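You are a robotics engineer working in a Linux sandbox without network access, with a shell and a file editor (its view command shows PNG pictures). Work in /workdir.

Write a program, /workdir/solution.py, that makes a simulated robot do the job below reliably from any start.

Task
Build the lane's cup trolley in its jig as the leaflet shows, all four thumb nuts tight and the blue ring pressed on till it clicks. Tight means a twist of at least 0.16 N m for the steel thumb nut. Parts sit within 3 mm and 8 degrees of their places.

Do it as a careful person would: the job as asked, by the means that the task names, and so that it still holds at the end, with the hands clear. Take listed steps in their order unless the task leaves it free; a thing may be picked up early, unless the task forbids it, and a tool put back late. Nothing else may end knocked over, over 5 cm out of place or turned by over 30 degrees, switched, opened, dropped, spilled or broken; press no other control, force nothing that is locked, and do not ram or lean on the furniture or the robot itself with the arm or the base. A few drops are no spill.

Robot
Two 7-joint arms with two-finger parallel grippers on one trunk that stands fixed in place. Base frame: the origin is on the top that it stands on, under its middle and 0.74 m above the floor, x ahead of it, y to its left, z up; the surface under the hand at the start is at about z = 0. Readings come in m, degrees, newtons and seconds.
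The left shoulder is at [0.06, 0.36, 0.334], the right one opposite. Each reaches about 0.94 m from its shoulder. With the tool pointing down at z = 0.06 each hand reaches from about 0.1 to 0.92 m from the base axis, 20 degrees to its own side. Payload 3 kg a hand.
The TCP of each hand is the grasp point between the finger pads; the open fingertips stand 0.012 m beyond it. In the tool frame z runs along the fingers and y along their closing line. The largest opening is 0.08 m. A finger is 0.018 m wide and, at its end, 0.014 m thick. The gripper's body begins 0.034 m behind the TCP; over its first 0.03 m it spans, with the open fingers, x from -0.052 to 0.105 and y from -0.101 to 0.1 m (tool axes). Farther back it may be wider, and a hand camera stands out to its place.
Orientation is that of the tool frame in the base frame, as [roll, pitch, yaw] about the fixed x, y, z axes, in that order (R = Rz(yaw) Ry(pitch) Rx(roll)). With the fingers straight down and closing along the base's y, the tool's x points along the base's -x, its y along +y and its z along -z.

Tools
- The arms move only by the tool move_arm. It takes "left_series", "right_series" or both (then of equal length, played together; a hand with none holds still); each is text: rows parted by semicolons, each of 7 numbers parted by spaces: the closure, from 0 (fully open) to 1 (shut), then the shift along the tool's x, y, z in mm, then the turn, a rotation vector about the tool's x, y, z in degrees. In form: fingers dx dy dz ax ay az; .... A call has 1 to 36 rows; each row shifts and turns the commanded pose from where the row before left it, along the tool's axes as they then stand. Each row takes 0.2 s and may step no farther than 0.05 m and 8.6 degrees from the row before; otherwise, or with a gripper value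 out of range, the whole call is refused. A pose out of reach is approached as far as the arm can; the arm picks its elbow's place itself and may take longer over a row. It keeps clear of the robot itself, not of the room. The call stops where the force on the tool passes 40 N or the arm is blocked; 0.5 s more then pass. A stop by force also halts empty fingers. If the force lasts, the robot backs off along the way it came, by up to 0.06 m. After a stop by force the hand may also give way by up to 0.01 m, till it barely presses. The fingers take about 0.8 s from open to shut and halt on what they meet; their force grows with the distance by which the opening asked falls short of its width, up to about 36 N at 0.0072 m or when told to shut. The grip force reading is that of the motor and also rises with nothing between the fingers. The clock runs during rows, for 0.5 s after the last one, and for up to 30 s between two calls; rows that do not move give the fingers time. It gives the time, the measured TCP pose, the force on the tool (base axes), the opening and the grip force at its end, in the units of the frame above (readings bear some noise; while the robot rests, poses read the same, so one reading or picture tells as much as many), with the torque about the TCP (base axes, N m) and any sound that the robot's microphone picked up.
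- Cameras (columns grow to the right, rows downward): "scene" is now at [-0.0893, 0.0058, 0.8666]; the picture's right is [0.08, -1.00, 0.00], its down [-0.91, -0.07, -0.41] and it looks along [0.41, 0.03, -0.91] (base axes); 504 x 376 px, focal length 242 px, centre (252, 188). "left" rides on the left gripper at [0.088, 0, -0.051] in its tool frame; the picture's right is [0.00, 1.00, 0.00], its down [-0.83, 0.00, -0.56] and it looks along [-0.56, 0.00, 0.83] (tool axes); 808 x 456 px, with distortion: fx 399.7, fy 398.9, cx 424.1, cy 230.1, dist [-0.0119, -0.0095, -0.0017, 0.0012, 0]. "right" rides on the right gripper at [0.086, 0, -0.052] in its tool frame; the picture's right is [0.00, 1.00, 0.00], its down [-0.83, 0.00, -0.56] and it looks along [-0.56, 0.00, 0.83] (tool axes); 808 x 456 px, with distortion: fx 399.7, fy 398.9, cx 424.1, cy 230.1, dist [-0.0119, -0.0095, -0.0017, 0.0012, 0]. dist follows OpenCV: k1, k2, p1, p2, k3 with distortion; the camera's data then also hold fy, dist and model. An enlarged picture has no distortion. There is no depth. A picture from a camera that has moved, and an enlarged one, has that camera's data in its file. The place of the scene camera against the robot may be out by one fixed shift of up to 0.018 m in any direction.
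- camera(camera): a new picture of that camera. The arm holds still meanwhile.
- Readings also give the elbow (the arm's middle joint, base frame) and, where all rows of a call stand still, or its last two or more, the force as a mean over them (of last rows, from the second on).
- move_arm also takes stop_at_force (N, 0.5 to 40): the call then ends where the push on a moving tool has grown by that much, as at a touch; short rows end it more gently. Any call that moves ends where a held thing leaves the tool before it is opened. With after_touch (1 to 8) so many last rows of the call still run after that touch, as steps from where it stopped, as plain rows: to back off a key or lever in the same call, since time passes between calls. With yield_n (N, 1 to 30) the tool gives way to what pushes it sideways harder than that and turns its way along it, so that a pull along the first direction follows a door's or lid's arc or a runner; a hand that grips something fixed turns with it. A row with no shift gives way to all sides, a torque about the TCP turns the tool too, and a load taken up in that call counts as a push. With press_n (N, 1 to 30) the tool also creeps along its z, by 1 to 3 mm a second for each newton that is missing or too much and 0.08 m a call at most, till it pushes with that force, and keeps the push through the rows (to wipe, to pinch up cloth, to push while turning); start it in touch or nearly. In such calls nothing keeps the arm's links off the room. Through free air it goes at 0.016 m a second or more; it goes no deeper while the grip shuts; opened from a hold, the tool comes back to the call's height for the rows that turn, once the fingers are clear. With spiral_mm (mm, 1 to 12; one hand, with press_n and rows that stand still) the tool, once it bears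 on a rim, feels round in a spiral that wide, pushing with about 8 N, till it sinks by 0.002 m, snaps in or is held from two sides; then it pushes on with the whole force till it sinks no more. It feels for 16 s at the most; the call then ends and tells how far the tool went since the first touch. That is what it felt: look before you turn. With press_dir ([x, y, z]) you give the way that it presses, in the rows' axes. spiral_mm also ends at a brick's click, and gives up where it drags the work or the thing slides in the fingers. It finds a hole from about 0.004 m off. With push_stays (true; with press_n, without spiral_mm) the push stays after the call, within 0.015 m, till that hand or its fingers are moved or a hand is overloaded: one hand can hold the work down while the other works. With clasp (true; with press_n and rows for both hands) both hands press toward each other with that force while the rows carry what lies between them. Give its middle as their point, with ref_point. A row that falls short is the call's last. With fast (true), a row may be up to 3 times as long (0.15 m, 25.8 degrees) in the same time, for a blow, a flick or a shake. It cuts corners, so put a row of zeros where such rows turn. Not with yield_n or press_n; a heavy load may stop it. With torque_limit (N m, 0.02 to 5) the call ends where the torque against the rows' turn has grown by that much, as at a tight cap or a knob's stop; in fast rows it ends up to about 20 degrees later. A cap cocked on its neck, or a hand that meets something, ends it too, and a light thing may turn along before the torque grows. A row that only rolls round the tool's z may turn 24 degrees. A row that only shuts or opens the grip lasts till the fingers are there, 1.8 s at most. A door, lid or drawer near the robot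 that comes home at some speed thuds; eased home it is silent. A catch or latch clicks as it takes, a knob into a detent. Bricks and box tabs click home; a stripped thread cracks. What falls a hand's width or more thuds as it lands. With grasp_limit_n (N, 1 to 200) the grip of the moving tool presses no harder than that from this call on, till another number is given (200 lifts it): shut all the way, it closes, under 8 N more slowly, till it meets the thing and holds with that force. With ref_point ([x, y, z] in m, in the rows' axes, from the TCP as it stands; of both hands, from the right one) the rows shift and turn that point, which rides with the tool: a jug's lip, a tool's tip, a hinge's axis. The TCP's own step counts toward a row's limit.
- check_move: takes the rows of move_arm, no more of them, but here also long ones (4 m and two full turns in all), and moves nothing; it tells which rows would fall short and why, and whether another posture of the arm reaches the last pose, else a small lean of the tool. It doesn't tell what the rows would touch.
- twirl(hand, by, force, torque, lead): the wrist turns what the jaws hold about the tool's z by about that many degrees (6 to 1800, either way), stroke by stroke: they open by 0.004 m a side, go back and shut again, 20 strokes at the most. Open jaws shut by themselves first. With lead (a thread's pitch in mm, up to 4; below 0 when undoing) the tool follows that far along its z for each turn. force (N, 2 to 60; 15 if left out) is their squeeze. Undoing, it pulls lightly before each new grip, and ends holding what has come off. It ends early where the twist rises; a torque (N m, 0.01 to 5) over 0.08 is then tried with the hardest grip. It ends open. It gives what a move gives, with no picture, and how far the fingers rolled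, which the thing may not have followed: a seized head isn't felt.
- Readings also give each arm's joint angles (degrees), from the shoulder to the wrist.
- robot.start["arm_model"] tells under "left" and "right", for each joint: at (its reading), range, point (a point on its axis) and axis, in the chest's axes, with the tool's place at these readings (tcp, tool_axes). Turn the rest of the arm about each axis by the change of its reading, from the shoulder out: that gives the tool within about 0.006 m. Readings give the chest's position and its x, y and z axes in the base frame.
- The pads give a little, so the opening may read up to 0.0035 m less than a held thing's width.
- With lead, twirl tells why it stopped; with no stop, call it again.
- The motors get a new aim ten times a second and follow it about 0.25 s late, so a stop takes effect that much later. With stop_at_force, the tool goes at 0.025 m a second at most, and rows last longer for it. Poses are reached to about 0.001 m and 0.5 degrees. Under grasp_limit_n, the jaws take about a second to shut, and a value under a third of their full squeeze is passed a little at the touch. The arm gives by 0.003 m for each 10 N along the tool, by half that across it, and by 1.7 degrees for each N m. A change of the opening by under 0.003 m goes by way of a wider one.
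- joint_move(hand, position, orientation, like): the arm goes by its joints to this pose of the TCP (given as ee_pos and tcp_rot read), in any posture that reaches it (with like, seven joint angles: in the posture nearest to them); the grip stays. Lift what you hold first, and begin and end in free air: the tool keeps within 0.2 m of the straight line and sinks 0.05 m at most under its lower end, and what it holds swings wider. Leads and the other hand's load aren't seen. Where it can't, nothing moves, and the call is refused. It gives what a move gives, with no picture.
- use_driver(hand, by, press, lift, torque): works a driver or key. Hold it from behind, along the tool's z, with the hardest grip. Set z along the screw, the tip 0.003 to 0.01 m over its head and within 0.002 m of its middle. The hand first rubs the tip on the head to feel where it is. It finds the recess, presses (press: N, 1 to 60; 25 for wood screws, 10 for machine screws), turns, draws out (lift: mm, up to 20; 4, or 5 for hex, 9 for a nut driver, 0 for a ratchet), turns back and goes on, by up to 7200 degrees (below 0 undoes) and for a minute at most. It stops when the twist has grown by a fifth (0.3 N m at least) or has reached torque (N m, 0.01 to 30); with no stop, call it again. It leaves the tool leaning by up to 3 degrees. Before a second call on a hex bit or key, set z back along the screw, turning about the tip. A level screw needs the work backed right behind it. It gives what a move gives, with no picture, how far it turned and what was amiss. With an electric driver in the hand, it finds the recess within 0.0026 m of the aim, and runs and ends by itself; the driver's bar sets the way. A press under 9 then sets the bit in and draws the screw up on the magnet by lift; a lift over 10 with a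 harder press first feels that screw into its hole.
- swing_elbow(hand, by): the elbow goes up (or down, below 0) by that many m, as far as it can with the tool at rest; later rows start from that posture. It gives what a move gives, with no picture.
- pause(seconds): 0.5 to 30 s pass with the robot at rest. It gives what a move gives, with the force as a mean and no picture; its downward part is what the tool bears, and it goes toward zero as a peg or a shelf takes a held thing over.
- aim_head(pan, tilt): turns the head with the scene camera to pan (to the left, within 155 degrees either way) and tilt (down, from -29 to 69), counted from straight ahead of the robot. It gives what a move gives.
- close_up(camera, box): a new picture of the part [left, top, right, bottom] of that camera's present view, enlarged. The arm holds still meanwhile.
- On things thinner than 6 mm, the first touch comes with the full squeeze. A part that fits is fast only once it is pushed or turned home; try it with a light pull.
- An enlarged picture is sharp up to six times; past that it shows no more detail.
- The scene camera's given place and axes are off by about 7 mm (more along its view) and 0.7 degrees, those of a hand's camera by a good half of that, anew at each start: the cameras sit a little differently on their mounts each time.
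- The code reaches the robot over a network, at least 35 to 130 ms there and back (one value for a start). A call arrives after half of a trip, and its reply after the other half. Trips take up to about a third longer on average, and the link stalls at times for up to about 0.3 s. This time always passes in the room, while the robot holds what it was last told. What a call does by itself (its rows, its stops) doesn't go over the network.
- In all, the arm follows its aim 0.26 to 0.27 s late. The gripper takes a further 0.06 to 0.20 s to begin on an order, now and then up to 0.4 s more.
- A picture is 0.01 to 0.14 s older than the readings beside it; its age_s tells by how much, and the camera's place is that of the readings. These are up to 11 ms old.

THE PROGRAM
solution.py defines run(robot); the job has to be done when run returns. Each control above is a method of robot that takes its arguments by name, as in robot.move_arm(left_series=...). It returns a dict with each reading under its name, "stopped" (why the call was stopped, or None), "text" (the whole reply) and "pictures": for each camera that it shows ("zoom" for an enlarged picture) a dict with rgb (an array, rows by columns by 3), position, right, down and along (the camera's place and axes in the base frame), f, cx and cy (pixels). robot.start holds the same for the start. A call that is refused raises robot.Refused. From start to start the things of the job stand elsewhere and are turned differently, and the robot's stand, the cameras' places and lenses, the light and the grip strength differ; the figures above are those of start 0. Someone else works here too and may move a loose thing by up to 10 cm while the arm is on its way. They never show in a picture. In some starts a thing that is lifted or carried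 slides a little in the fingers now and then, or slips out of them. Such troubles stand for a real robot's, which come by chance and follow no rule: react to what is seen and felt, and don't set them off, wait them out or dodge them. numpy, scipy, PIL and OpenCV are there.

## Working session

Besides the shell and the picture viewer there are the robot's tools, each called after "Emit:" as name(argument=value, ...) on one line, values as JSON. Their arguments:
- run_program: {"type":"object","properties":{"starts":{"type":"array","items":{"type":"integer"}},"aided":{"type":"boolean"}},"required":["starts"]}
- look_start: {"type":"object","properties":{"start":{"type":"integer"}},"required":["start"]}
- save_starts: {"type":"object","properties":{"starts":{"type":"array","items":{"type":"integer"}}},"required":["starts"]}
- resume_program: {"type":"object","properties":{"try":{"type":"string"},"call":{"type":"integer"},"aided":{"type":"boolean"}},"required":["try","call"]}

Start 0 reads:
t: 0.0
left_ee_pos: [0.444, 0.5264, 0.3531]
left_tcp_rot: [-180.0, 0.0, 180.0]
left_force: [-0.4, 0.2, -0.3]
left_torque: [0.01, 0.02, 0.02]
left_grip_width: 0.0801
left_grasp_force: 0.1
left_joint angles: [-22.4, -23.4, -0.9, 139.8, -0.4, 63.6, -23.1]
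left_elbow: [0.0111, 0.3424, 0.6603]
right_ee_pos: [0.5728, 0.092, 0.2777]
right_tcp_rot: [180.0, 0.0, -180.0]
right_force: [0.6, 0.7, -0.1]
right_torque: [-0.02, 0.01, -0.01]
right_grip_width: 0.0797
right_grasp_force: 0.0
right_joint angles: [37.8, 26.5, 4.3, 89.8, -2.1, 63.7, 42.6]
right_elbow: [0.229, -0.223, 0.5813]
chest position: [0.0, -0.0, 0.3338]
chest axes: [[1.0, 0.0, 0.0], [0.0, 1.0, 0.0], [0.0, 0.0, 1.0]]
head pan, tilt: [4.7, 65.5]
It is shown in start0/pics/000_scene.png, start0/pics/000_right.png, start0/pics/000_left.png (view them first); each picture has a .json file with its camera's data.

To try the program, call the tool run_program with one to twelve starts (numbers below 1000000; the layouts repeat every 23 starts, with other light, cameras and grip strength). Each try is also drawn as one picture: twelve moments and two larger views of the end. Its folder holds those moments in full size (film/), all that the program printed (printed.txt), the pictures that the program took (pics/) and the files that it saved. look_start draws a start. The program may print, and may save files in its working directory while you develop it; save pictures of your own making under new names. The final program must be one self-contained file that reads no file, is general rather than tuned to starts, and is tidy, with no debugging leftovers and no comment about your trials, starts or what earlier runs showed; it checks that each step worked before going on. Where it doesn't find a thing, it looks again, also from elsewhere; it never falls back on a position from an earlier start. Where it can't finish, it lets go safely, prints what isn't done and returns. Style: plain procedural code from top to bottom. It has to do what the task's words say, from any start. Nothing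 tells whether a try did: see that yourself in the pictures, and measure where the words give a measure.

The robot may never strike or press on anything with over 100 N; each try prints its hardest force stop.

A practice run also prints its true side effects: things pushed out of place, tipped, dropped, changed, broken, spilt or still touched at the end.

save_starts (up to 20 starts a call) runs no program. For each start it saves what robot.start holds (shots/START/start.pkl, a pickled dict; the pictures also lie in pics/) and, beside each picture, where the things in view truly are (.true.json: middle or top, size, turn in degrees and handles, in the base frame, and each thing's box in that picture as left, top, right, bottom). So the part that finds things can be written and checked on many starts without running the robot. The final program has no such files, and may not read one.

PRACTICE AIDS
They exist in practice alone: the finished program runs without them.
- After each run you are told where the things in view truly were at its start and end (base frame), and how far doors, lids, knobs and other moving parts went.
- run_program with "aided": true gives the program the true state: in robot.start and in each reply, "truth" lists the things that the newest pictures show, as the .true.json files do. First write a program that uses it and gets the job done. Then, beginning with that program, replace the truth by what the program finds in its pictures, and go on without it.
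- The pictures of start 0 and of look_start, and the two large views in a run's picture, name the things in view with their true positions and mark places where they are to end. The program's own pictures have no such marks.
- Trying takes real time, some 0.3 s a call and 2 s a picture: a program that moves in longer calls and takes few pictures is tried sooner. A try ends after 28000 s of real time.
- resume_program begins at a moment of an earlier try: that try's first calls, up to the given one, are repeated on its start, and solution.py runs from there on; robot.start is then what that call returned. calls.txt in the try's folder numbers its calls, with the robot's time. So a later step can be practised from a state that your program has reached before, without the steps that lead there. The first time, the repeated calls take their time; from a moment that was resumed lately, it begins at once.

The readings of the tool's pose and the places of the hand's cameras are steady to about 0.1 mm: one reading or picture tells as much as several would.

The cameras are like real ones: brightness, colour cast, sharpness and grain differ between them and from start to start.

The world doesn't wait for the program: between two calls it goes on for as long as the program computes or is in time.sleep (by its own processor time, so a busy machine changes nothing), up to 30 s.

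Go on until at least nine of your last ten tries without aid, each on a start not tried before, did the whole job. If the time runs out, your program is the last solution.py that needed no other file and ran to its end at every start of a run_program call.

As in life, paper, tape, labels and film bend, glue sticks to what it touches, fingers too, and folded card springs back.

```bash
cd /workdir; ls -laR . | head -50; cat start0/pics/*.json; nproc; free -g; python3 -c "import cv2, scipy, numpy; print(cv2.__version__, scipy.__version__, numpy.__version__)"
```

```text
.:
total 16
drwxr-xr-x  4 agent agent 4096 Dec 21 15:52 .
drwxr-xr-x 22 root  root  4096 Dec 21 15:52 ..
drwxr-xr-x  2 agent agent 4096 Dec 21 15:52 pics
drwxr-xr-x  3 agent agent 4096 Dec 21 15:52 start0

./pics:
total 8
drwxr-xr-x 2 agent agent 4096 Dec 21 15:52 .
drwxr-xr-x 4 agent agent 4096 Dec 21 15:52 ..

./start0:
total 12
drwxr-xr-x 3 agent agent 4096 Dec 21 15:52 .
drwxr-xr-x 4 agent agent 4096 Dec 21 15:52 ..
drwxr-xr-x 2 agent agent 4096 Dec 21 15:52 pics

./start0/pics:
total 1184
drwxr-xr-x 2 agent agent   4096 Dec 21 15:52 .
drwxr-xr-x 3 agent agent   4096 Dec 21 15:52 ..
-rw-r--r-- 1 agent agent    275 Jan  1  1970 000_left.json
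-rw-r--r-- 1 agent agent 419074 Jan  1  1970 000_left.png
-rw-r--r-- 1 agent agent    274 Jan  1  1970 000_right.json
-rw-r--r-- 1 agent agent 482353 Jan  1  1970 000_right.png
-rw-r--r-- 1 agent agent    199 Jan  1  1970 000_scene.json
-rw-r--r-- 1 agent agent 283144 Jan  1  1970 000_scene.png
{"position": [0.3566, 0.527, 0.4033], "right": [-0.0004, 1.0, 0.0012], "down": [0.8275, -0.0003, 0.5614], "along": [0.5614, 0.0013, -0.8275], "f": 399.7, "cx": 424.1, "cy": 230.1, "fy": 398.9, "dist": [-0.0119, -0.0095, -0.0017, 0.0012, 0], "model": "radial", "age_s": 0.029}{"position": [0.486, 0.0913, 0.3291], "right": [-0.0001, 1.0, 0.0017], "down": [0.8275, -0.0009, 0.5616], "along": [0.5616, 0.0014, -0.8275], "f": 399.7, "cx": 424.1, "cy": 230.1, "fy": 398.9, "dist": [-0.0119, -0.0095, -0.0017, 0.0012, 0], "model": "radial", "age_s": 0.04}{"position": [-0.0893, 0.0058, 0.8666], "right": [0.0814, -0.9967, 0.0], "down": [-0.9069, -0.0741, -0.4148], "along": [0.4134, 0.0338, -0.9099], "f": 242.0, "cx": 252.0, "cy": 188.0, "age_s": 0.043}2
               total        used        free      shared  buff/cache   available
Mem:               3           0           3           0           0           3
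Swap:              0           0           0
4.12.0 1.16.1 2.3.5
```

View /workdir/start0/pics/000_scene.png

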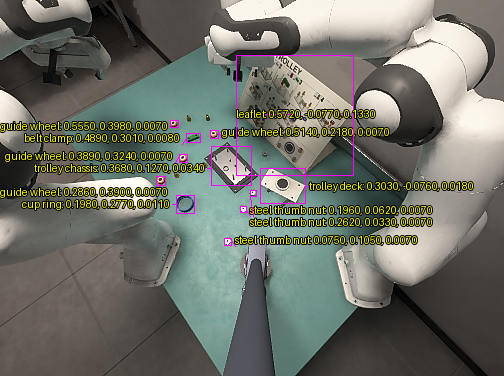

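View /workdir/start0/pics/000_right.png

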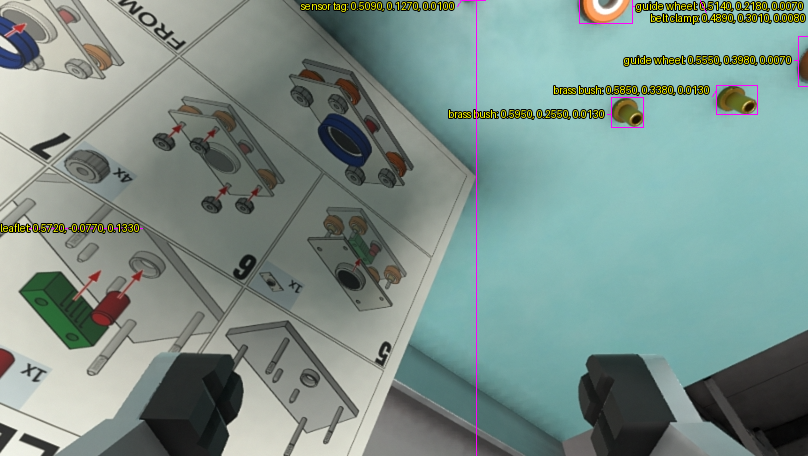

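View /workdir/start0/pics/000_left.png

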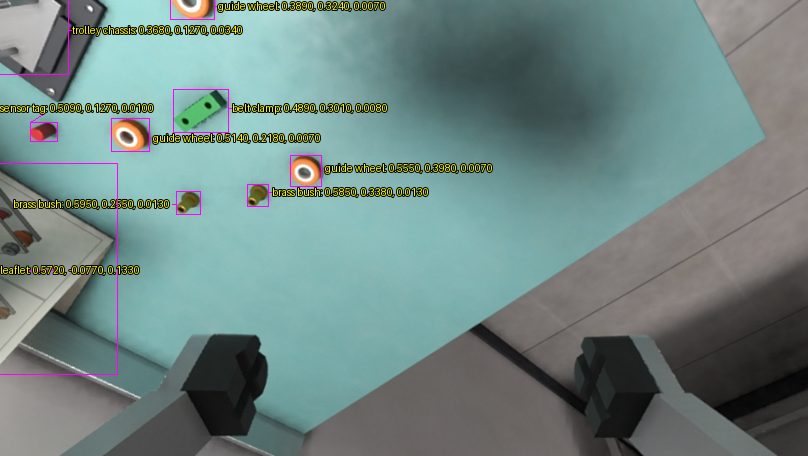

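Emit:
save_starts(starts=[0,1,2,3,4,5,6,7,8,9,10,11])

```text
shots/0: start.pkl, pics/000_scene.true.json, pics/000_right.true.json, pics/000_left.true.json
shots/1: start.pkl, pics/000_scene.true.json, pics/000_right.true.json, pics/000_left.true.json
start 2: the simulator could not run this start; take another
shots/3: start.pkl, pics/000_scene.true.json, pics/000_right.true.json, pics/000_left.true.json
shots/4: start.pkl, pics/000_scene.true.json, pics/000_right.true.json, pics/000_left.true.json
shots/5: start.pkl, pics/000_scene.true.json, pics/000_right.true.json, pics/000_left.true.json
shots/6: start.pkl, pics/000_scene.true.json, pics/000_right.true.json, pics/000_left.true.json
shots/7: start.pkl, pics/000_scene.true.json, pics/000_right.true.json, pics/000_left.true.json
shots/8: start.pkl, pics/000_scene.true.json, pics/000_right.true.json, pics/000_left.true.json
shots/9: start.pkl, pics/000_scene.true.json, pics/000_right.true.json, pics/000_left.true.json
shots/10: start.pkl, pics/000_scene.true.json, pics/000_right.true.json, pics/000_left.true.json
shots/11: start.pkl, pics/000_scene.true.json, pics/000_right.true.json, pics/000_left.true.json
```

Emit:
save_starts(starts=[12,13,14,15,16,17,18,19,20,21,22,25])

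```text
shots/12: start.pkl, pics/000_scene.true.json, pics/000_right.true.json, pics/000_left.true.json
shots/13: start.pkl, pics/000_scene.true.json, pics/000_right.true.json, pics/000_left.true.json
shots/14: start.pkl, pics/000_scene.true.json, pics/000_right.true.json, pics/000_left.true.json
shots/15: start.pkl, pics/000_scene.true.json, pics/000_right.true.json, pics/000_left.true.json
shots/16: start.pkl, pics/000_scene.true.json, pics/000_right.true.json, pics/000_left.true.json
shots/17: start.pkl, pics/000_scene.true.json, pics/000_right.true.json, pics/000_left.true.json
shots/18: start.pkl, pics/000_scene.true.json, pics/000_right.true.json, pics/000_left.true.json
shots/19: start.pkl, pics/000_scene.true.json, pics/000_right.true.json, pics/000_left.true.json
shots/20: start.pkl, pics/000_scene.true.json, pics/000_right.true.json, pics/000_left.true.json
shots/21: start.pkl, pics/000_scene.true.json, pics/000_right.true.json, pics/000_left.true.json
shots/22: start.pkl, pics/000_scene.true.json, pics/000_right.true.json, pics/000_left.true.json
shots/25: start.pkl, pics/000_scene.true.json, pics/000_right.true.json, pics/000_left.true.json
```

```bash
cd /workdir; ls shots/0 shots/0/pics; cat shots/0/pics/*.true.json; python3 -c "
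import pickle
s=pickle.load(open('shots/0/start.pkl','rb'))
for k,v in s.items():
    if k!='pictures': print(k, v)
for k,v in s['pictures'].items():
    print(k,{a:(b if a!='rgb' else b.shape) for a,b in v.items()})
"
```

```text
shots/0:
pics
start.pkl

shots/0/pics:
000_left.json
000_left.png
000_left.true.json
000_right.json
000_right.png
000_right.true.json
000_scene.json
000_scene.png
000_scene.true.json
{"time_s": 0.0, "things": [{"name": "brass bush", "centre": [0.585, 0.338, 0.013], "size": [0.019, 0.019, 0.026], "yaw": -147.0, "tilt": 0, "foot_top_z": [0.0, 0.026], "box": [247, 184, 268, 206]}, {"name": "guide wheel", "centre": [0.514, 0.218, 0.007], "size": [0.032, 0.032, 0.014], "yaw": 15.0, "tilt": 0, "foot_top_z": [0.0, 0.014], "box": [111, 118, 149, 151]}, {"name": "guide wheel", "centre": [0.286, 0.39, 0.007], "size": [0.032, 0.032, 0.014], "yaw": -33.0, "tilt": 0, "foot_top_z": [0.0, 0.014]}, {"name": "brass bush", "centre": [0.595, 0.255, 0.013], "size": [0.019, 0.019, 0.026], "yaw": -30.0, "tilt": 0, "foot_top_z": [0.0, 0.026], "box": [176, 191, 200, 214]}, {"name": "guide wheel", "centre": [0.389, 0.324, 0.007], "size": [0.032, 0.032, 0.014], "yaw": -100.0, "tilt": 0, "foot_top_z": [0.0, 0.014], "box": [170, -19, 214, 19]}, {"name": "guide wheel", "centre": [0.555, 0.398, 0.007], "size": [0.032, 0.032, 0.014], "yaw": -110.0, "tilt": 0, "foot_top_z": [0.0, 0.014], "box": [290, 155, 321, 186]}, {"name": "belt clamp", "centre": [0.489, 0.301, 0.008], "size": [0.052, 0.016, 0.016], "yaw": 120.0, "tilt": 0, "foot_top_z": [0.0, 0.016], "box": [173, 89, 228, 132]}, {"name": "sensor tag", "centre": [0.509, 0.127, 0.01], "size": [0.014, 0.014, 0.02], "yaw": -87.0, "tilt": 0, "foot_top_z": [0.0, 0.02], "box": [30, 122, 57, 141]}, {"name": "trolley deck", "centre":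 [0.303, -0.076, 0.018], "size": [0.15, 0.08, 0.015], "yaw": -115.0, "tilt": 0, "foot_top_z": [0.01, 0.025]}, {"name": "steel thumb nut", "centre": [0.075, 0.105, 0.007], "size": [0.023, 0.022, 0.014], "yaw": -80.0, "tilt": 0, "foot_top_z": [0.0, 0.014]}, {"name": "steel thumb nut", "centre": [0.196, 0.062, 0.007], "size": [0.023, 0.022, 0.014], "yaw": 2.0, "tilt": 0, "foot_top_z": [0.0, 0.014]}, {"name": "steel thumb nut", "centre": [0.262, 0.033, 0.007], "size": [0.023, 0.022, 0.014], "yaw": -58.0, "tilt": 0, "foot_top_z": [0.0, 0.014]}, {"name": "cup ring", "centre": [0.198, 0.277, 0.011], "size": [0.062, 0.06, 0.022], "yaw": 103.0, "tilt": 0, "foot_top_z": [0.0, 0.022]}, {"name": "leaflet", "centre": [0.572, -0.077, 0.133], "size": [0.42, 0.193, 0.265], "yaw": -135.0, "tilt": 0, "foot_top_z": [0.0, 0.265], "box": [-8, 163, 117, 374]}, {"name": "trolley chassis", "centre": [0.368, 0.127, 0.034], "size": [0.15, 0.08, 0.051], "yaw": -135.0, "tilt": 0, "foot_top_z": [0.008, 0.059], "box": [-6, -15, 68, 74]}]}{"time_s": 0.0, "things": [{"name": "brass bush", "centre": [0.585, 0.338, 0.013], "size": [0.019, 0.019, 0.026], "yaw": -147.0, "tilt": 0, "foot_top_z": [0.0, 0.026], "box": [716, 85, 757, 114]}, {"name": "guide wheel", "centre": [0.514, 0.218, 0.007], "size": [0.032, 0.032, 0.014], "yaw": 15.0, "tilt": 0, "foot_top_z": [0.0, 0.014], "box": [579, -20, 632, 23]}, {"name": "guide wheel", "centre": [0.286, 0.39, 0.007], "size": [0.032, 0.032, 0.014], "yaw": -33.0, "tilt": 0, "foot_top_z": [0.0, 0.014]}, {"name": "brass bush", "centre": [0.595, 0.255, 0.013], "size": [0.019, 0.019, 0.026], "yaw": -30.0, "tilt": 0, "foot_top_z": [0.0, 0.026], "box": [611, 97, 643, 127]}, {"name": "guide wheel", "centre": [0.389, 0.324, 0.007], "size": [0.032, 0.032, 0.014], "yaw": -100.0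, "tilt": 0, "foot_top_z": [0.0, 0.014]}, {"name": "guide wheel", "centre": [0.555, 0.398, 0.007], "size": [0.032, 0.032, 0.014], "yaw": -110.0, "tilt": 0, "foot_top_z": [0.0, 0.014], "box": [798, 36, 855, 86]}, {"name": "belt clamp", "centre": [0.489, 0.301, 0.008], "size": [0.052, 0.016, 0.016], "yaw": 120.0, "tilt": 0, "foot_top_z": [0.0, 0.016], "box": [694, -18, 719, -12]}, {"name": "sensor tag", "centre": [0.509, 0.127, 0.01], "size": [0.014, 0.014, 0.02], "yaw": -87.0, "tilt": 0, "foot_top_z": [0.0, 0.02], "box": [461, -21, 485, 0]}, {"name": "trolley deck", "centre": [0.303, -0.076, 0.018], "size": [0.15, 0.08, 0.015], "yaw": -115.0, "tilt": 0, "foot_top_z": [0.01, 0.025]}, {"name": "steel thumb nut", "centre": [0.075, 0.105, 0.007], "size": [0.023, 0.022, 0.014], "yaw": -80.0, "tilt": 0, "foot_top_z": [0.0, 0.014]}, {"name": "steel thumb nut", "centre": [0.196, 0.062, 0.007], "size": [0.023, 0.022, 0.014], "yaw": 2.0, "tilt": 0, "foot_top_z": [0.0, 0.014]}, {"name": "steel thumb nut", "centre": [0.262, 0.033, 0.007], "size": [0.023, 0.022, 0.014], "yaw": -58.0, "tilt": 0, "foot_top_z": [0.0, 0.014]}, {"name": "cup ring", "centre": [0.198, 0.277, 0.011], "size": [0.062, 0.06, 0.022], "yaw": 103.0, "tilt": 0, "foot_top_z": [0.0, 0.022]}, {"name": "leaflet", "centre": [0.572, -0.077, 0.133], "size": [0.42, 0.193, 0.265], "yaw": -135.0, "tilt": 0, "foot_top_z": [0.0, 0.265], "box": [-2, -21, 476, 479]}, {"name": "trolley chassis", "centre": [0.368, 0.127, 0.034], "size": [0.15, 0.08, 0.051], "yaw": -135.0, "tilt": 0, "foot_top_z": [0.008, 0.059]}]}{"time_s": 0.0, "things": [{"name": "brass bush", "centre": [0.585, 0.338, 0.013], "size": [0.019, 0.019, 0.026], "yaw": -147.0, "tilt": 0, "foot_top_z": [0.0, 0.026]}, {"name": "guide wheel", "centre": [0.514, 0.218, 0.007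], "size": [0.032, 0.032, 0.014], "yaw": 15.0, "tilt": 0, "foot_top_z": [0.0, 0.014], "box": [210, 130, 218, 138]}, {"name": "guide wheel", "centre": [0.286, 0.39, 0.007], "size": [0.032, 0.032, 0.014], "yaw": -33.0, "tilt": 0, "foot_top_z": [0.0, 0.014], "box": [156, 176, 165, 185]}, {"name": "brass bush", "centre": [0.595, 0.255, 0.013], "size": [0.019, 0.019, 0.026], "yaw": -30.0, "tilt": 0, "foot_top_z": [0.0, 0.026]}, {"name": "guide wheel", "centre": [0.389, 0.324, 0.007], "size": [0.032, 0.032, 0.014], "yaw": -100.0, "tilt": 0, "foot_top_z": [0.0, 0.014], "box": [179, 154, 187, 162]}, {"name": "guide wheel", "centre": [0.555, 0.398, 0.007], "size": [0.032, 0.032, 0.014], "yaw": -110.0, "tilt": 0, "foot_top_z": [0.0, 0.014], "box": [170, 120, 178, 127]}, {"name": "belt clamp", "centre": [0.489, 0.301, 0.008], "size": [0.052, 0.016, 0.016], "yaw": 120.0, "tilt": 0, "foot_top_z": [0.0, 0.016], "box": [186, 133, 200, 142]}, {"name": "sensor tag", "centre": [0.509, 0.127, 0.01], "size": [0.014, 0.014, 0.02], "yaw": -87.0, "tilt": 0, "foot_top_z": [0.0, 0.02]}, {"name": "trolley deck", "centre": [0.303, -0.076, 0.018], "size": [0.15, 0.08, 0.015], "yaw": -115.0, "tilt": 0, "foot_top_z": [0.01, 0.025], "box": [260, 168, 305, 203]}, {"name": "steel thumb nut", "centre": [0.075, 0.105, 0.007], "size": [0.023, 0.022, 0.014], "yaw": -80.0, "tilt": 0, "foot_top_z": [0.0, 0.014], "box": [224, 238, 231, 245]}, {"name": "steel thumb nut", "centre": [0.196, 0.062, 0.007], "size": [0.023, 0.022, 0.014], "yaw": 2.0, "tilt": 0, "foot_top_z": [0.0, 0.014], "box": [240, 206, 246, 212]}, {"name": "steel thumb nut", "centre": [0.262, 0.033, 0.007], "size": [0.023, 0.022, 0.014], "yaw": -58.0, "tilt": 0, "foot_top_z": [0.0, 0.014], "box": [250, 190, 256, 196]}, {"name": "cup ring", "centre":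 [0.198, 0.277, 0.011], "size": [0.062, 0.06, 0.022], "yaw": 103.0, "tilt": 0, "foot_top_z": [0.0, 0.022], "box": [176, 195, 194, 213]}, {"name": "leaflet", "centre": [0.572, -0.077, 0.133], "size": [0.42, 0.193, 0.265], "yaw": -135.0, "tilt": 0, "foot_top_z": [0.0, 0.265], "box": [236, 55, 353, 175]}, {"name": "trolley chassis", "centre": [0.368, 0.127, 0.034], "size": [0.15, 0.08, 0.051], "yaw": -135.0, "tilt": 0, "foot_top_z": [0.008, 0.059], "box": [211, 146, 251, 185]}]}stopped None
text t: 0.0
left_ee_pos: [0.444, 0.5264, 0.3531]
left_tcp_rot: [-180.0, 0.0, 180.0]
left_force: [-0.4, 0.2, -0.3]
left_torque: [0.01, 0.02, 0.02]
left_grip_width: 0.0801
left_grasp_force: 0.1
left_joint angles: [-22.4, -23.4, -0.9, 139.8, -0.4, 63.6, -23.1]
left_elbow: [0.0111, 0.3424, 0.6603]
right_ee_pos: [0.5728, 0.092, 0.2777]
right_tcp_rot: [180.0, 0.0, -180.0]
right_force: [0.6, 0.7, -0.1]
right_torque: [-0.02, 0.01, -0.01]
right_grip_width: 0.0797
right_grasp_force: 0.0
right_joint angles: [37.8, 26.5, 4.3, 89.8, -2.1, 63.7, 42.6]
right_elbow: [0.229, -0.223, 0.5813]
chest position: [0.0, -0.0, 0.3338]
chest axes: [[1.0, 0.0, 0.0], [0.0, 1.0, 0.0], [0.0, 0.0, 1.0]]
head pan, tilt: [4.7, 65.5]
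t 0.0
left_ee_pos [0.444, 0.5264, 0.3531]
left_tcp_rot [-180.0, 0.0, 180.0]
left_force [-0.4, 0.2, -0.3]
left_torque [0.01, 0.02, 0.02]
left_grip_width 0.0801
left_grasp_force 0.1
left_joint angles [-22.4, -23.4, -0.9, 139.8, -0.4, 63.6, -23.1]
left_elbow [0.0111, 0.3424, 0.6603]
right_ee_pos [0.5728, 0.092, 0.2777]
right_tcp_rot [180.0, 0.0, -180.0]
right_force [0.6, 0.7, -0.1]
right_torque [-0.02, 0.01, -0.01]
right_grip_width 0.0797
right_grasp_force 0.0
right_joint angles [37.8, 26.5, 4.3, 89.8, -2.1, 63.7, 42.6]
right_elbow [0.229, -0.223, 0.5813]
chest position [0.0, -0.0, 0.3338]
chest axes [[1.0, 0.0, 0.0], [0.0, 1.0, 0.0], [0.0, 0.0, 1.0]]
head pan, tilt [4.7, 65.5]
arm_model {'left': {'at': [-22.4, -23.43, -0.92, 139.79, -0.41, 63.65, -23.05], 'range': [[-164.0, 164.0], [-99.0, 99.0], [-164.0, 164.0], [6.0, 174.0], [-164.0, 164.0], [-33.0, 179.0], [-209.0, 119.0]], 'point': [[0.06, 0.36, 0.0], [0.06, 0.36, 0.0], [-0.0562, 0.3121, 0.29], [0.0133, 0.3422, 0.3228], [0.3634, 0.4918, 0.2262], [0.3634, 0.4918, 0.2262], [0.4443, 0.5263, 0.1192]], 'axis': [[0.0, 0.0, -1.0], [-0.381, 0.9246, 0.0], [0.3676, 0.1515, -0.9175], [-0.3946, 0.9188, -0.0064], [-0.8244, -0.3509, 0.444], [-0.3917, 0.9201, 0.0], [0.0001, 0.0001, 1.0]], 'slides': [False, False, False, False, False, False, False], 'tcp': [0.4443, 0.5263, 0.0192], 'tool_axes': [[-1.0, -0.0001, 0.0001], [-0.0001, 1.0, -0.0001], [-0.0001, -0.0001, -1.0]]}, 'right': {'at': [37.82, 26.47, 4.32, 89.83, -2.14, 63.75, 42.63], 'range': [[-164.0, 164.0], [-99.0, 99.0], [-164.0, 164.0], [6.0, 174.0], [-164.0, 164.0], [-33.0, 179.0], [-209.0, 119.0]], 'point': [[0.06, -0.36, 0.0], [0.06, -0.36, 0.0], [0.1713, -0.2736, 0.2829], [0.2256, -0.2236, 0.2462], [0.5079, 0.0322, 0.1506], [0.5079, 0.0322, 0.1506], [0.5727, 0.0918, 0.0436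]], 'axis': [[0.0, 0.0, 1.0], [-0.6132, 0.7899, 0.0], [0.3521, 0.2733, 0.8952], [-0.6647, 0.7463, 0.0336], [0.66, 0.6077, -0.4417], [-0.6773, 0.7357, 0.0001], [0.0005, 0.0005, -1.0]], 'slides': [False, False, False, False, False, False, False], 'tcp': [0.5728, 0.0919, -0.0564], 'tool_axes': [[-1.0, 0.0, -0.0005], [0.0, 1.0, 0.0005], [0.0005, 0.0005, -1.0]]}}
scene {'position': array([-0.0893,  0.0058,  0.8666]), 'right': array([ 0.0814, -0.9967,  0.    ]), 'down': array([-0.9069, -0.0741, -0.4148]), 'along': array([ 0.4134,  0.0338, -0.9099]), 'f': 242.0, 'cx': 252.0, 'cy': 188.0, 'age_s': 0.043, 'rgb': (376, 504, 3)}
right {'position': array([0.486 , 0.0913, 0.3291]), 'right': array([-1.0e-04,  1.0e+00,  1.7e-03]), 'down': array([ 0.8275, -0.0009,  0.5616]), 'along': array([ 0.5616,  0.0014, -0.8275]), 'f': 399.7, 'cx': 424.1, 'cy': 230.1, 'fy': 398.9, 'dist': array([-0.0119, -0.0095, -0.0017,  0.0012,  0.    ]), 'model': 'radial', 'age_s': 0.04, 'rgb': (456, 808, 3)}
left {'position': array([0.3566, 0.527 , 0.4033]), 'right': array([-4.0e-04,  1.0e+00,  1.2e-03]), 'down': array([ 8.275e-01, -3.000e-04,  5.614e-01]), 'along': array([ 0.5614,  0.0013, -0.8275]), 'f': 399.7, 'cx': 424.1, 'cy': 230.1, 'fy': 398.9, 'dist': array([-0.0119, -0.0095, -0.0017,  0.0012,  0.    ]), 'model': 'radial', 'age_s': 0.029, 'rgb': (456, 808, 3)}
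```

```bash
cd /workdir; cat > /tmp/lay.py <<'E'
import json,pickle,glob,numpy as np,cv2
ims=[]
for s in sorted(int(x.split('/')[-1]) for x in glob.glob('shots/*')):
    try: st=pickle.load(open(f'shots/{s}/start.pkl','rb'))
    except: continue
    T=json.load(open(f'shots/{s}/pics/000_scene.true.json'))['things']
    print('==',s,st['left_ee_pos'],st['left_tcp_rot'],st['right_ee_pos'],st['right_tcp_rot'],st['head pan, tilt'], st['pictures']['scene']['position'], st['pictures']['scene']['f'])
    print('   ', '; '.join(f"{t['name'].split()[-1]} {t['centre'][0]:.3f},{t['centre'][1]:.3f},{t['centre'][2]:.3f} y{t['yaw']:.0f}" + (f" t{t['tilt']}" if t['tilt'] else '') for t in sorted(T,key=lambda t:t['name'])))
    im=st['pictures']['scene']['rgb'][:,:,::-1].copy()
    cv2.putText(im,str(s),(5,25),0,0.9,(0,255,255),2)
    ims.append(im)
while len(ims)%12: ims.append(np.zeros_like(ims[0]))
for k in range(len(ims)//12):
    cv2.imwrite(f'/tmp/sheet{k}.png',np.vstack([np.hstack(ims[k*12+r*4:k*12+r*4+4]) for r in range(3)]))
E
python3 /tmp/lay.py
```

```text
== 0 [0.444, 0.5264, 0.3531] [-180.0, 0.0, 180.0] [0.5728, 0.092, 0.2777] [180.0, 0.0, -180.0] [4.7, 65.5] [-0.0893  0.0058  0.8666] 242.0
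    clamp 0.489,0.301,0.008 y120; bush 0.585,0.338,0.013 y-147; bush 0.595,0.255,0.013 y-30; ring 0.198,0.277,0.011 y103; wheel 0.514,0.218,0.007 y15; wheel 0.286,0.390,0.007 y-33; wheel 0.389,0.324,0.007 y-100; wheel 0.555,0.398,0.007 y-110; leaflet 0.572,-0.077,0.133 y-135; tag 0.509,0.127,0.010 y-87; nut 0.075,0.105,0.007 y-80; nut 0.196,0.062,0.007 y2; nut 0.262,0.033,0.007 y-58; chassis 0.368,0.127,0.034 y-135; deck 0.303,-0.076,0.018 y-115
== 1 [0.6121, 0.0937, 0.3379] [180.0, 0.1, 180.0] [0.3843, -0.3734, 0.3225] [-180.0, 0.0, -180.0] [-9.6, 63.1] [-0.0861 -0.0125  0.8698] 208.9
    clamp 0.162,0.096,0.008 y-52; ring 0.308,-0.274,0.011 y-87; wheel 0.413,0.028,0.007 y53; wheel 0.349,0.102,0.007 y-78; wheel 0.200,0.044,0.007 y-72; wheel 0.115,0.021,0.007 y-73; leaflet 0.610,0.045,0.133 y-46; nut 0.654,-0.205,0.007 y-5; nut 0.470,-0.047,0.007 y64; nut 0.654,-0.336,0.007 y1; chassis 0.368,-0.127,0.034 y-45; deck 0.522,-0.267,0.014 y-54 t7
== 3 [0.4962, 0.4813, 0.3532] [180.0, 0.0, -180.0] [0.518, 0.054, 0.3433] [-180.0, 0.0, 180.0] [20.4, 63.4] [-0.0902  0.026   0.8693] 257.6
    clamp 0.619,0.393,0.008 y-45; bush 0.426,0.250,0.013 y74; bush 0.450,0.307,0.013 y-82; ring 0.139,-0.007,0.011 y-136; wheel 0.518,0.250,0.007 y-95; wheel 0.417,0.341,0.007 y-124; wheel 0.470,0.010,0.007 y135; wheel 0.492,0.082,0.007 y-46; leaflet 0.579,-0.083,0.133 y-135; tag 0.647,0.177,0.010 y-37; nut 0.310,0.179,0.007 y-109; nut 0.220,0.133,0.007 y20; nut 0.200,0.073,0.007 y-54; nut 0.271,0.263,0.007 y80; chassis 0.368,0.127,0.034 y-135; deck 0.313,-0.049,0.017 y-81 t1
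== 4 [0.4963, 0.361, 0.2501] [180.0, 0.0, 180.0] [0.4849, 0.0115, 0.2957] [-180.0, 0.0, 180.0] [27.7, 61.9] [-0.092   0.0356  0.8714] 188.0
    clamp 0.560,0.204,0.008 y-85; bush 0.458,0.073,0.013 y61; bush 0.491,0.046,0.013 y-148; bush 0.425,0.018,0.013 y-45; ring 0.150,0.042,0.011 y176; wheel 0.519,0.255,0.007 y96; wheel 0.578,0.463,0.007 y-37; wheel 0.523,0.111,0.007 y85; leaflet 0.572,-0.077,0.133 y-135; tag 0.658,0.251,0.010 y-89; nut 0.493,0.162,0.007 y148; chassis 0.368,0.127,0.034 y-135; deck 0.178,0.230,0.008 y-79
== 5 [0.5161, -0.0089, 0.3279] [-180.0, 0.0, -180.0] [0.5235, -0.45, 0.3162] [180.0, 0.0, -180.0] [-14.5, 63.9] [-0.0888 -0.0185  0.8687] 217.8
    clamp 0.246,-0.217,0.008 y135; bush 0.462,-0.263,0.013 y75; ring 0.451,-0.437,0.011 y-79; wheel 0.157,0.216,0.007 y171; wheel 0.267,0.179,0.007 y-158; wheel 0.200,0.034,0.007 y91; wheel 0.300,-0.176,0.007 y-8; leaflet 0.606,0.038,0.133 y-43; nut 0.476,-0.047,0.007 y-80; nut 0.515,-0.119,0.007 y-45; nut 0.515,-0.292,0.007 y94; chassis 0.368,-0.127,0.034 y-45; deck 0.584,-0.260,0.018 y135
== 6 [0.3747, 0.4311, 0.2838] [-180.0, 0.0, -180.0] [0.6028, 0.038, 0.348] [-180.0, 0.0, 180.0] [14.0, 62.7] [-0.0867  0.0182  0.8702] 196.0
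    clamp 0.516,0.077,0.008 y21; bush 0.632,0.470,0.013 y137; bush 0.586,0.266,0.013 y97; bush 0.302,0.251,0.013 y44; ring 0.175,0.016,0.011 y131; wheel 0.477,0.031,0.007 y-138; wheel 0.406,0.334,0.007 y120; wheel 0.430,0.067,0.007 y-103; wheel 0.687,0.210,0.007 y-10; leaflet 0.565,-0.086,0.133 y-134; tag 0.289,0.184,0.010 y-90; chassis 0.368,0.127,0.034 y-135; deck 0.317,-0.091,0.018 y57
== 7 [0.4881, 0.4887, 0.3268] [-180.0, 0.0, 180.0] [0.6135, -0.063, 0.3184] [180.0, 0.0, -180.0] [5.3, 64.5] [-0.0878  0.0067  0.8679] 236.9
    clamp 0.439,0.284,0.008 y-102; bush 0.422,0.366,0.013 y-40; bush 0.486,0.368,0.013 y-49; ring 0.108,-0.079,0.011 y-135; wheel 0.504,0.149,0.007 y-120; wheel 0.345,0.304,0.007 y-165; wheel 0.561,0.209,0.007 y-180; wheel 0.629,0.296,0.007 y-13; leaflet 0.572,-0.077,0.133 y-135; tag 0.525,0.066,0.010 y-159; nut 0.375,-0.058,0.007 y45; chassis 0.368,0.127,0.034 y-135; deck 0.251,-0.028,0.016 y-156 t8
== 8 [0.5256, 0.4499, 0.2662] [-180.0, 0.0, 180.0] [0.4785, -0.0813, 0.3524] [180.0, 0.0, 180.0] [18.4, 64.1] [-0.0905  0.0232  0.8684] 223.7
    clamp 0.585,0.399,0.008 y47; bush 0.500,0.250,0.013 y130; bush 0.530,0.213,0.013 y-160; ring 0.186,0.123,0.011 y71; wheel 0.450,0.264,0.007 y48; wheel 0.569,0.286,0.007 y-138; wheel 0.500,0.085,0.007 y83; wheel 0.329,0.275,0.007 y13; leaflet 0.598,-0.038,0.133 y-136; tag 0.647,0.203,0.010 y-40; nut 0.445,0.002,0.007 y-64; nut 0.049,0.164,0.007 y-73; chassis 0.368,0.127,0.034 y-135; deck 0.185,-0.072,0.014 y-15 t5
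== 9 [0.4333, 0.5182, 0.3466] [-180.0, 0.0, 180.0] [0.4837, -0.035, 0.2507] [-180.0, 0.0, 180.0] [22.2, 62.0] [-0.0891  0.029   0.8711] 251.4
    clamp 0.319,0.387,0.008 y-118; bush 0.602,0.252,0.013 y-25; bush 0.465,0.252,0.013 y-88; bush 0.554,0.336,0.013 y-62; ring 0.161,0.152,0.011 y-48; wheel 0.522,0.080,0.007 y-29; wheel 0.567,0.203,0.007 y-62; wheel 0.664,0.403,0.007 y-158; wheel 0.552,0.405,0.007 y-2; leaflet 0.580,-0.073,0.133 y-137; tag 0.414,0.270,0.010 y-165; nut 0.493,0.037,0.007 y-30; nut 0.407,0.016,0.007 y-138; nut 0.182,0.001,0.007 y-19; nut 0.148,-0.054,0.007 y152; deck 0.256,-0.074,0.018 y-134
== 10 [0.4973, 0.466, 0.3048] [-180.0, 0.0, 180.0] [0.6651, -0.0094, 0.3134] [180.0, 0.0, 180.0] [20.0, 63.7] [-0.0906  0.0253  0.869 ] 201.0
    clamp 0.483,0.318,0.008 y-48; bush 0.481,0.375,0.013 y94; bush 0.528,0.139,0.013 y139; ring 0.183,0.182,0.011 y26; wheel 0.318,0.342,0.007 y63; wheel 0.601,0.344,0.007 y-10; wheel 0.353,0.271,0.007 y179; wheel 0.523,0.223,0.007 y176; leaflet 0.572,-0.077,0.133 y-135; tag 0.495,0.113,0.010 y15; chassis 0.368,0.127,0.034 y-135; deck 0.230,-0.107,0.016 y45 t7
== 11 [0.4995, 0.449, 0.2476] [180.0, 0.0, -180.0] [0.5903, 0.0526, 0.2534] [180.0, 0.0, 180.0] [20.1, 63.9] [-0.0909  0.0253  0.8687] 244.6
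    clamp 0.590,0.181,0.008 y118; bush 0.477,0.276,0.013 y-76; bush 0.501,0.216,0.013 y152; ring 0.143,-0.054,0.011 y-166; wheel 0.396,0.015,0.007 y114; wheel 0.383,0.467,0.007 y162; wheel 0.651,0.238,0.007 y-92; wheel 0.238,0.242,0.007 y112; leaflet 0.565,-0.088,0.133 y-135; nut 0.370,-0.099,0.007 y105; nut 0.152,0.118,0.007 y-128; nut 0.400,-0.052,0.007 y-53; nut 0.245,0.152,0.007 y-26; chassis 0.368,0.127,0.034 y-135; deck 0.270,-0.007,0.016 y-49 t7
== 12 [0.4203, 0.439, 0.3531] [180.0, 0.0, -180.0] [0.666, -0.0026, 0.2912] [-180.0, 0.0, 180.0] [13.9, 63.2] [-0.0875  0.0179  0.8696] 196.3
    clamp 0.533,0.256,0.008 y129; bush 0.552,0.448,0.013 y12; bush 0.563,0.326,0.013 y-12; ring 0.225,0.014,0.011 y-124; wheel 0.460,0.053,0.007 y15; wheel 0.629,0.214,0.007 y-4; wheel 0.516,0.185,0.007 y-27; wheel 0.677,0.252,0.007 y46; leaflet 0.569,-0.071,0.133 y-133; tag 0.602,0.352,0.010 y-48; nut 0.515,0.090,0.007 y-83; chassis 0.368,0.127,0.034 y-135; deck 0.279,-0.112,0.018 y-126
== 13 [0.4497, 0.499, 0.3185] [180.0, 0.0, 180.0] [0.631, 0.0588, 0.2604] [-180.0, 0.0, -180.0] [9.8, 60.1] [-0.0815  0.0135  0.8738] 232.5
    clamp 0.585,0.281,0.008 y-44; bush 0.503,0.210,0.013 y-45; bush 0.490,0.272,0.013 y164; bush 0.666,0.291,0.013 y153; ring 0.199,0.054,0.011 y136; wheel 0.360,0.282,0.007 y141; wheel 0.395,0.333,0.007 y-40; wheel 0.695,0.160,0.007 y-169; wheel 0.580,0.355,0.007 y53; leaflet 0.568,-0.091,0.133 y-135; nut 0.187,0.236,0.007 y18; nut 0.205,0.179,0.007 y62; chassis 0.368,0.127,0.034 y-135; deck 0.487,0.053,0.008 y50
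== 14 [0.3876, 0.5327, 0.3324] [180.0, 0.0, -180.0] [0.5077, 0.0807, 0.245] [-180.0, 0.0, 180.0] [10.3, 65.6] [-0.0904  0.0126  0.8665] 241.0
    clamp 0.663,0.402,0.008 y-56; bush 0.578,0.319,0.013 y-158; ring 0.067,-0.112,0.011 y171; wheel 0.181,0.179,0.007 y-2; wheel 0.503,0.216,0.007 y-139; wheel 0.267,0.215,0.007 y-84; wheel 0.520,0.105,0.007 y129; leaflet 0.572,-0.077,0.133 y-135; tag 0.549,0.283,0.010 y91; nut 0.230,0.001,0.007 y-153; nut 0.176,0.276,0.007 y-149; nut 0.179,-0.075,0.007 y41; nut 0.154,0.046,0.007 y-49; chassis 0.368,0.127,0.034 y-135; deck 0.288,-0.085,0.018 y34
== 15 [0.5372, 0.3853, 0.3067] [180.0, 0.0, -180.0] [0.5302, -0.1565, 0.3151] [180.0, 0.0, -180.0] [8.4, 63.2] [-0.0861  0.0109  0.8696] 245.3
    clamp 0.392,0.428,0.008 y56; bush 0.523,0.306,0.013 y5; bush 0.507,0.147,0.013 y-56; ring 0.314,-0.120,0.011 y34; wheel 0.601,0.262,0.007 y-89; wheel 0.487,0.051,0.007 y41; wheel 0.568,0.152,0.007 y45; wheel 0.341,0.314,0.007 y113; leaflet 0.572,-0.077,0.133 y-135; tag 0.656,0.236,0.010 y-124; nut 0.108,-0.025,0.007 y-178; nut 0.450,-0.011,0.007 y77; chassis 0.368,0.127,0.034 y-135; deck 0.223,0.228,0.008 y-48
== 16 [0.4265, 0.5286, 0.3286] [-180.0, 0.0, -180.0] [0.6174, 0.064, 0.275] [180.0, 0.0, -180.0] [6.3, 63.7] [-0.0865  0.0081  0.869 ] 202.8
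    clamp 0.556,0.156,0.008 y11; bush 0.669,0.319,0.013 y-49; bush 0.557,0.332,0.013 y-26; ring 0.140,0.053,0.011 y-180; wheel 0.272,0.205,0.007 y-123; wheel 0.332,0.394,0.007 y54; wheel 0.549,0.442,0.007 y169; wheel 0.488,0.236,0.007 y51; leaflet 0.572,-0.077,0.133 y-135; tag 0.451,0.329,0.010 y-53; chassis 0.368,0.127,0.034 y-135; deck 0.458,0.058,0.012 y-122 t4
== 17 [0.4246, 0.4934, 0.353] [-180.0, 0.0, -180.0] [0.4835, -0.0416, 0.2588] [180.0, 0.0, -180.0] [13.2, 64.5] [-0.0893  0.0165  0.868 ] 237.3
    clamp 0.592,0.252,0.008 y-177; bush 0.507,0.258,0.013 y171; bush 0.668,0.254,0.013 y-89; bush 0.448,0.283,0.013 y9; bush 0.425,0.349,0.013 y-39; ring 0.103,-0.137,0.011 y144; wheel 0.542,0.362,0.007 y119; wheel 0.642,0.324,0.007 y-23; wheel 0.539,0.156,0.007 y-76; wheel 0.308,0.242,0.007 y3; leaflet 0.577,-0.079,0.133 y-134; tag 0.348,0.274,0.010 y173; nut 0.498,0.053,0.007 y159; chassis 0.368,0.127,0.034 y-135; deck 0.318,-0.027,0.014 y-43 t9
== 18 [0.4765, 0.4907, 0.3053] [180.0, 0.0, 180.0] [0.5218, -0.0524, 0.2997] [180.0, 0.0, -180.0] [12.0, 65.0] [-0.0898  0.0149  0.8673] 202.2
    clamp 0.536,0.430,0.008 y-71; bush 0.538,0.287,0.013 y92; bush 0.547,0.353,0.013 y-7; bush 0.553,0.139,0.013 y147; ring 0.110,0.069,0.011 y143; wheel 0.505,0.096,0.007 y109; wheel 0.596,0.208,0.007 y166; wheel 0.370,0.285,0.007 y-1; wheel 0.498,0.177,0.007 y146; leaflet 0.558,-0.093,0.133 y-137; tag 0.453,0.342,0.010 y-155; nut 0.464,0.002,0.007 y-44; chassis 0.368,0.127,0.034 y-135; deck 0.250,-0.075,0.018 y-20
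== 19 [0.4608, 0.4889, 0.3002] [180.0, 0.0, 180.0] [0.5652, 0.0029, 0.2893] [180.0, 0.0, -180.0] [10.7, 64.3] [-0.0884  0.0135  0.8681] 195.0
    clamp 0.411,0.313,0.008 y-105; bush 0.578,0.179,0.013 y122; ring 0.073,0.185,0.011 y31; wheel 0.635,0.297,0.007 y-63; wheel 0.459,0.099,0.007 y20; wheel 0.539,0.329,0.007 y-148; wheel 0.568,0.407,0.007 y145; leaflet 0.608,-0.047,0.133 y-135; tag 0.485,0.277,0.010 y-66; nut 0.481,0.041,0.007 y46; chassis 0.368,0.127,0.034 y-135; deck 0.299,-0.087,0.018 y-105
== 20 [0.4667, 0.4832, 0.318] [180.0, 0.0, 180.0] [0.5309, -0.0202, 0.2705] [-180.0, 0.0, 180.0] [-0.9, 63.4] [-0.0857 -0.0012  0.8693] 257.2
    clamp 0.652,0.268,0.008 y30; bush 0.539,0.346,0.013 y-175; bush 0.550,0.146,0.013 y54; ring 0.105,0.062,0.011 y-65; wheel 0.431,0.269,0.007 y-12; wheel 0.723,0.215,0.007 y-127; wheel 0.524,0.204,0.007 y-154; wheel 0.399,0.004,0.007 y92; leaflet 0.596,-0.039,0.133 y-136; tag 0.506,0.135,0.010 y100; nut 0.359,-0.062,0.007 y178; nut 0.225,0.080,0.007 y-160; nut 0.249,-0.011,0.007 y162; nut 0.250,0.200,0.007 y-78; chassis 0.368,0.127,0.034 y-135; deck 0.154,-0.151,0.008 y-55
== 21 [0.4837, 0.4777, 0.3018] [-180.0, 0.0, -180.0] [0.6639, -0.0317, 0.3408] [180.0, 0.0, -180.0] [9.3, 62.4] [-0.0851  0.0123  0.8705] 208.8
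    clamp 0.590,0.242,0.008 y77; bush 0.492,0.218,0.013 y68; ring 0.194,0.226,0.011 y-46; wheel 0.582,0.140,0.007 y-65; wheel 0.484,0.293,0.007 y20; wheel 0.388,0.280,0.007 y-34; wheel 0.410,0.050,0.007 y-132; leaflet 0.593,-0.067,0.133 y-135; deck 0.326,-0.096,0.015 y38 t6
== 22 [0.5181, 0.4278, 0.3232] [-180.0, 0.0, 180.0] [0.5803, -0.0598, 0.3279] [180.0, 0.0, -180.0] [7.2, 66.0] [-0.0905  0.0088  0.866 ] 228.7
    clamp 0.613,0.251,0.008 y115; bush 0.530,0.221,0.013 y-164; bush 0.494,0.101,0.013 y88; ring 0.065,-0.128,0.011 y25; wheel 0.282,0.308,0.007 y67; wheel 0.428,0.327,0.007 y111; wheel 0.435,0.028,0.007 y150; wheel 0.323,0.410,0.007 y128; leaflet 0.557,-0.073,0.133 y-139; tag 0.534,0.170,0.010 y-97; nut 0.198,0.084,0.007 y136; chassis 0.368,0.127,0.034 y-135; deck 0.189,-0.069,0.014 y-70 t9
== 25 [0.3477, 0.4159, 0.3087] [-180.0, 0.0, -180.0] [0.6308, 0.026, 0.2518] [180.0, 0.0, -180.0] [-8.0, 61.9] [-0.0839 -0.0107  0.8713] 198.8
    clamp 0.715,0.198,0.008 y-79; bush 0.554,0.263,0.013 y-8; bush 0.456,0.263,0.013 y10; ring 0.086,-0.125,0.011 y62; wheel 0.497,0.206,0.007 y178; wheel 0.381,0.337,0.007 y-175; wheel 0.443,0.019,0.007 y-160; wheel 0.312,0.258,0.007 y17; leaflet 0.558,-0.085,0.133 y-137; tag 0.625,0.212,0.010 y165; nut 0.398,0.053,0.007 y-121; chassis 0.368,0.127,0.034 y-135; deck 0.216,-0.019,0.013 y-146 t8
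```

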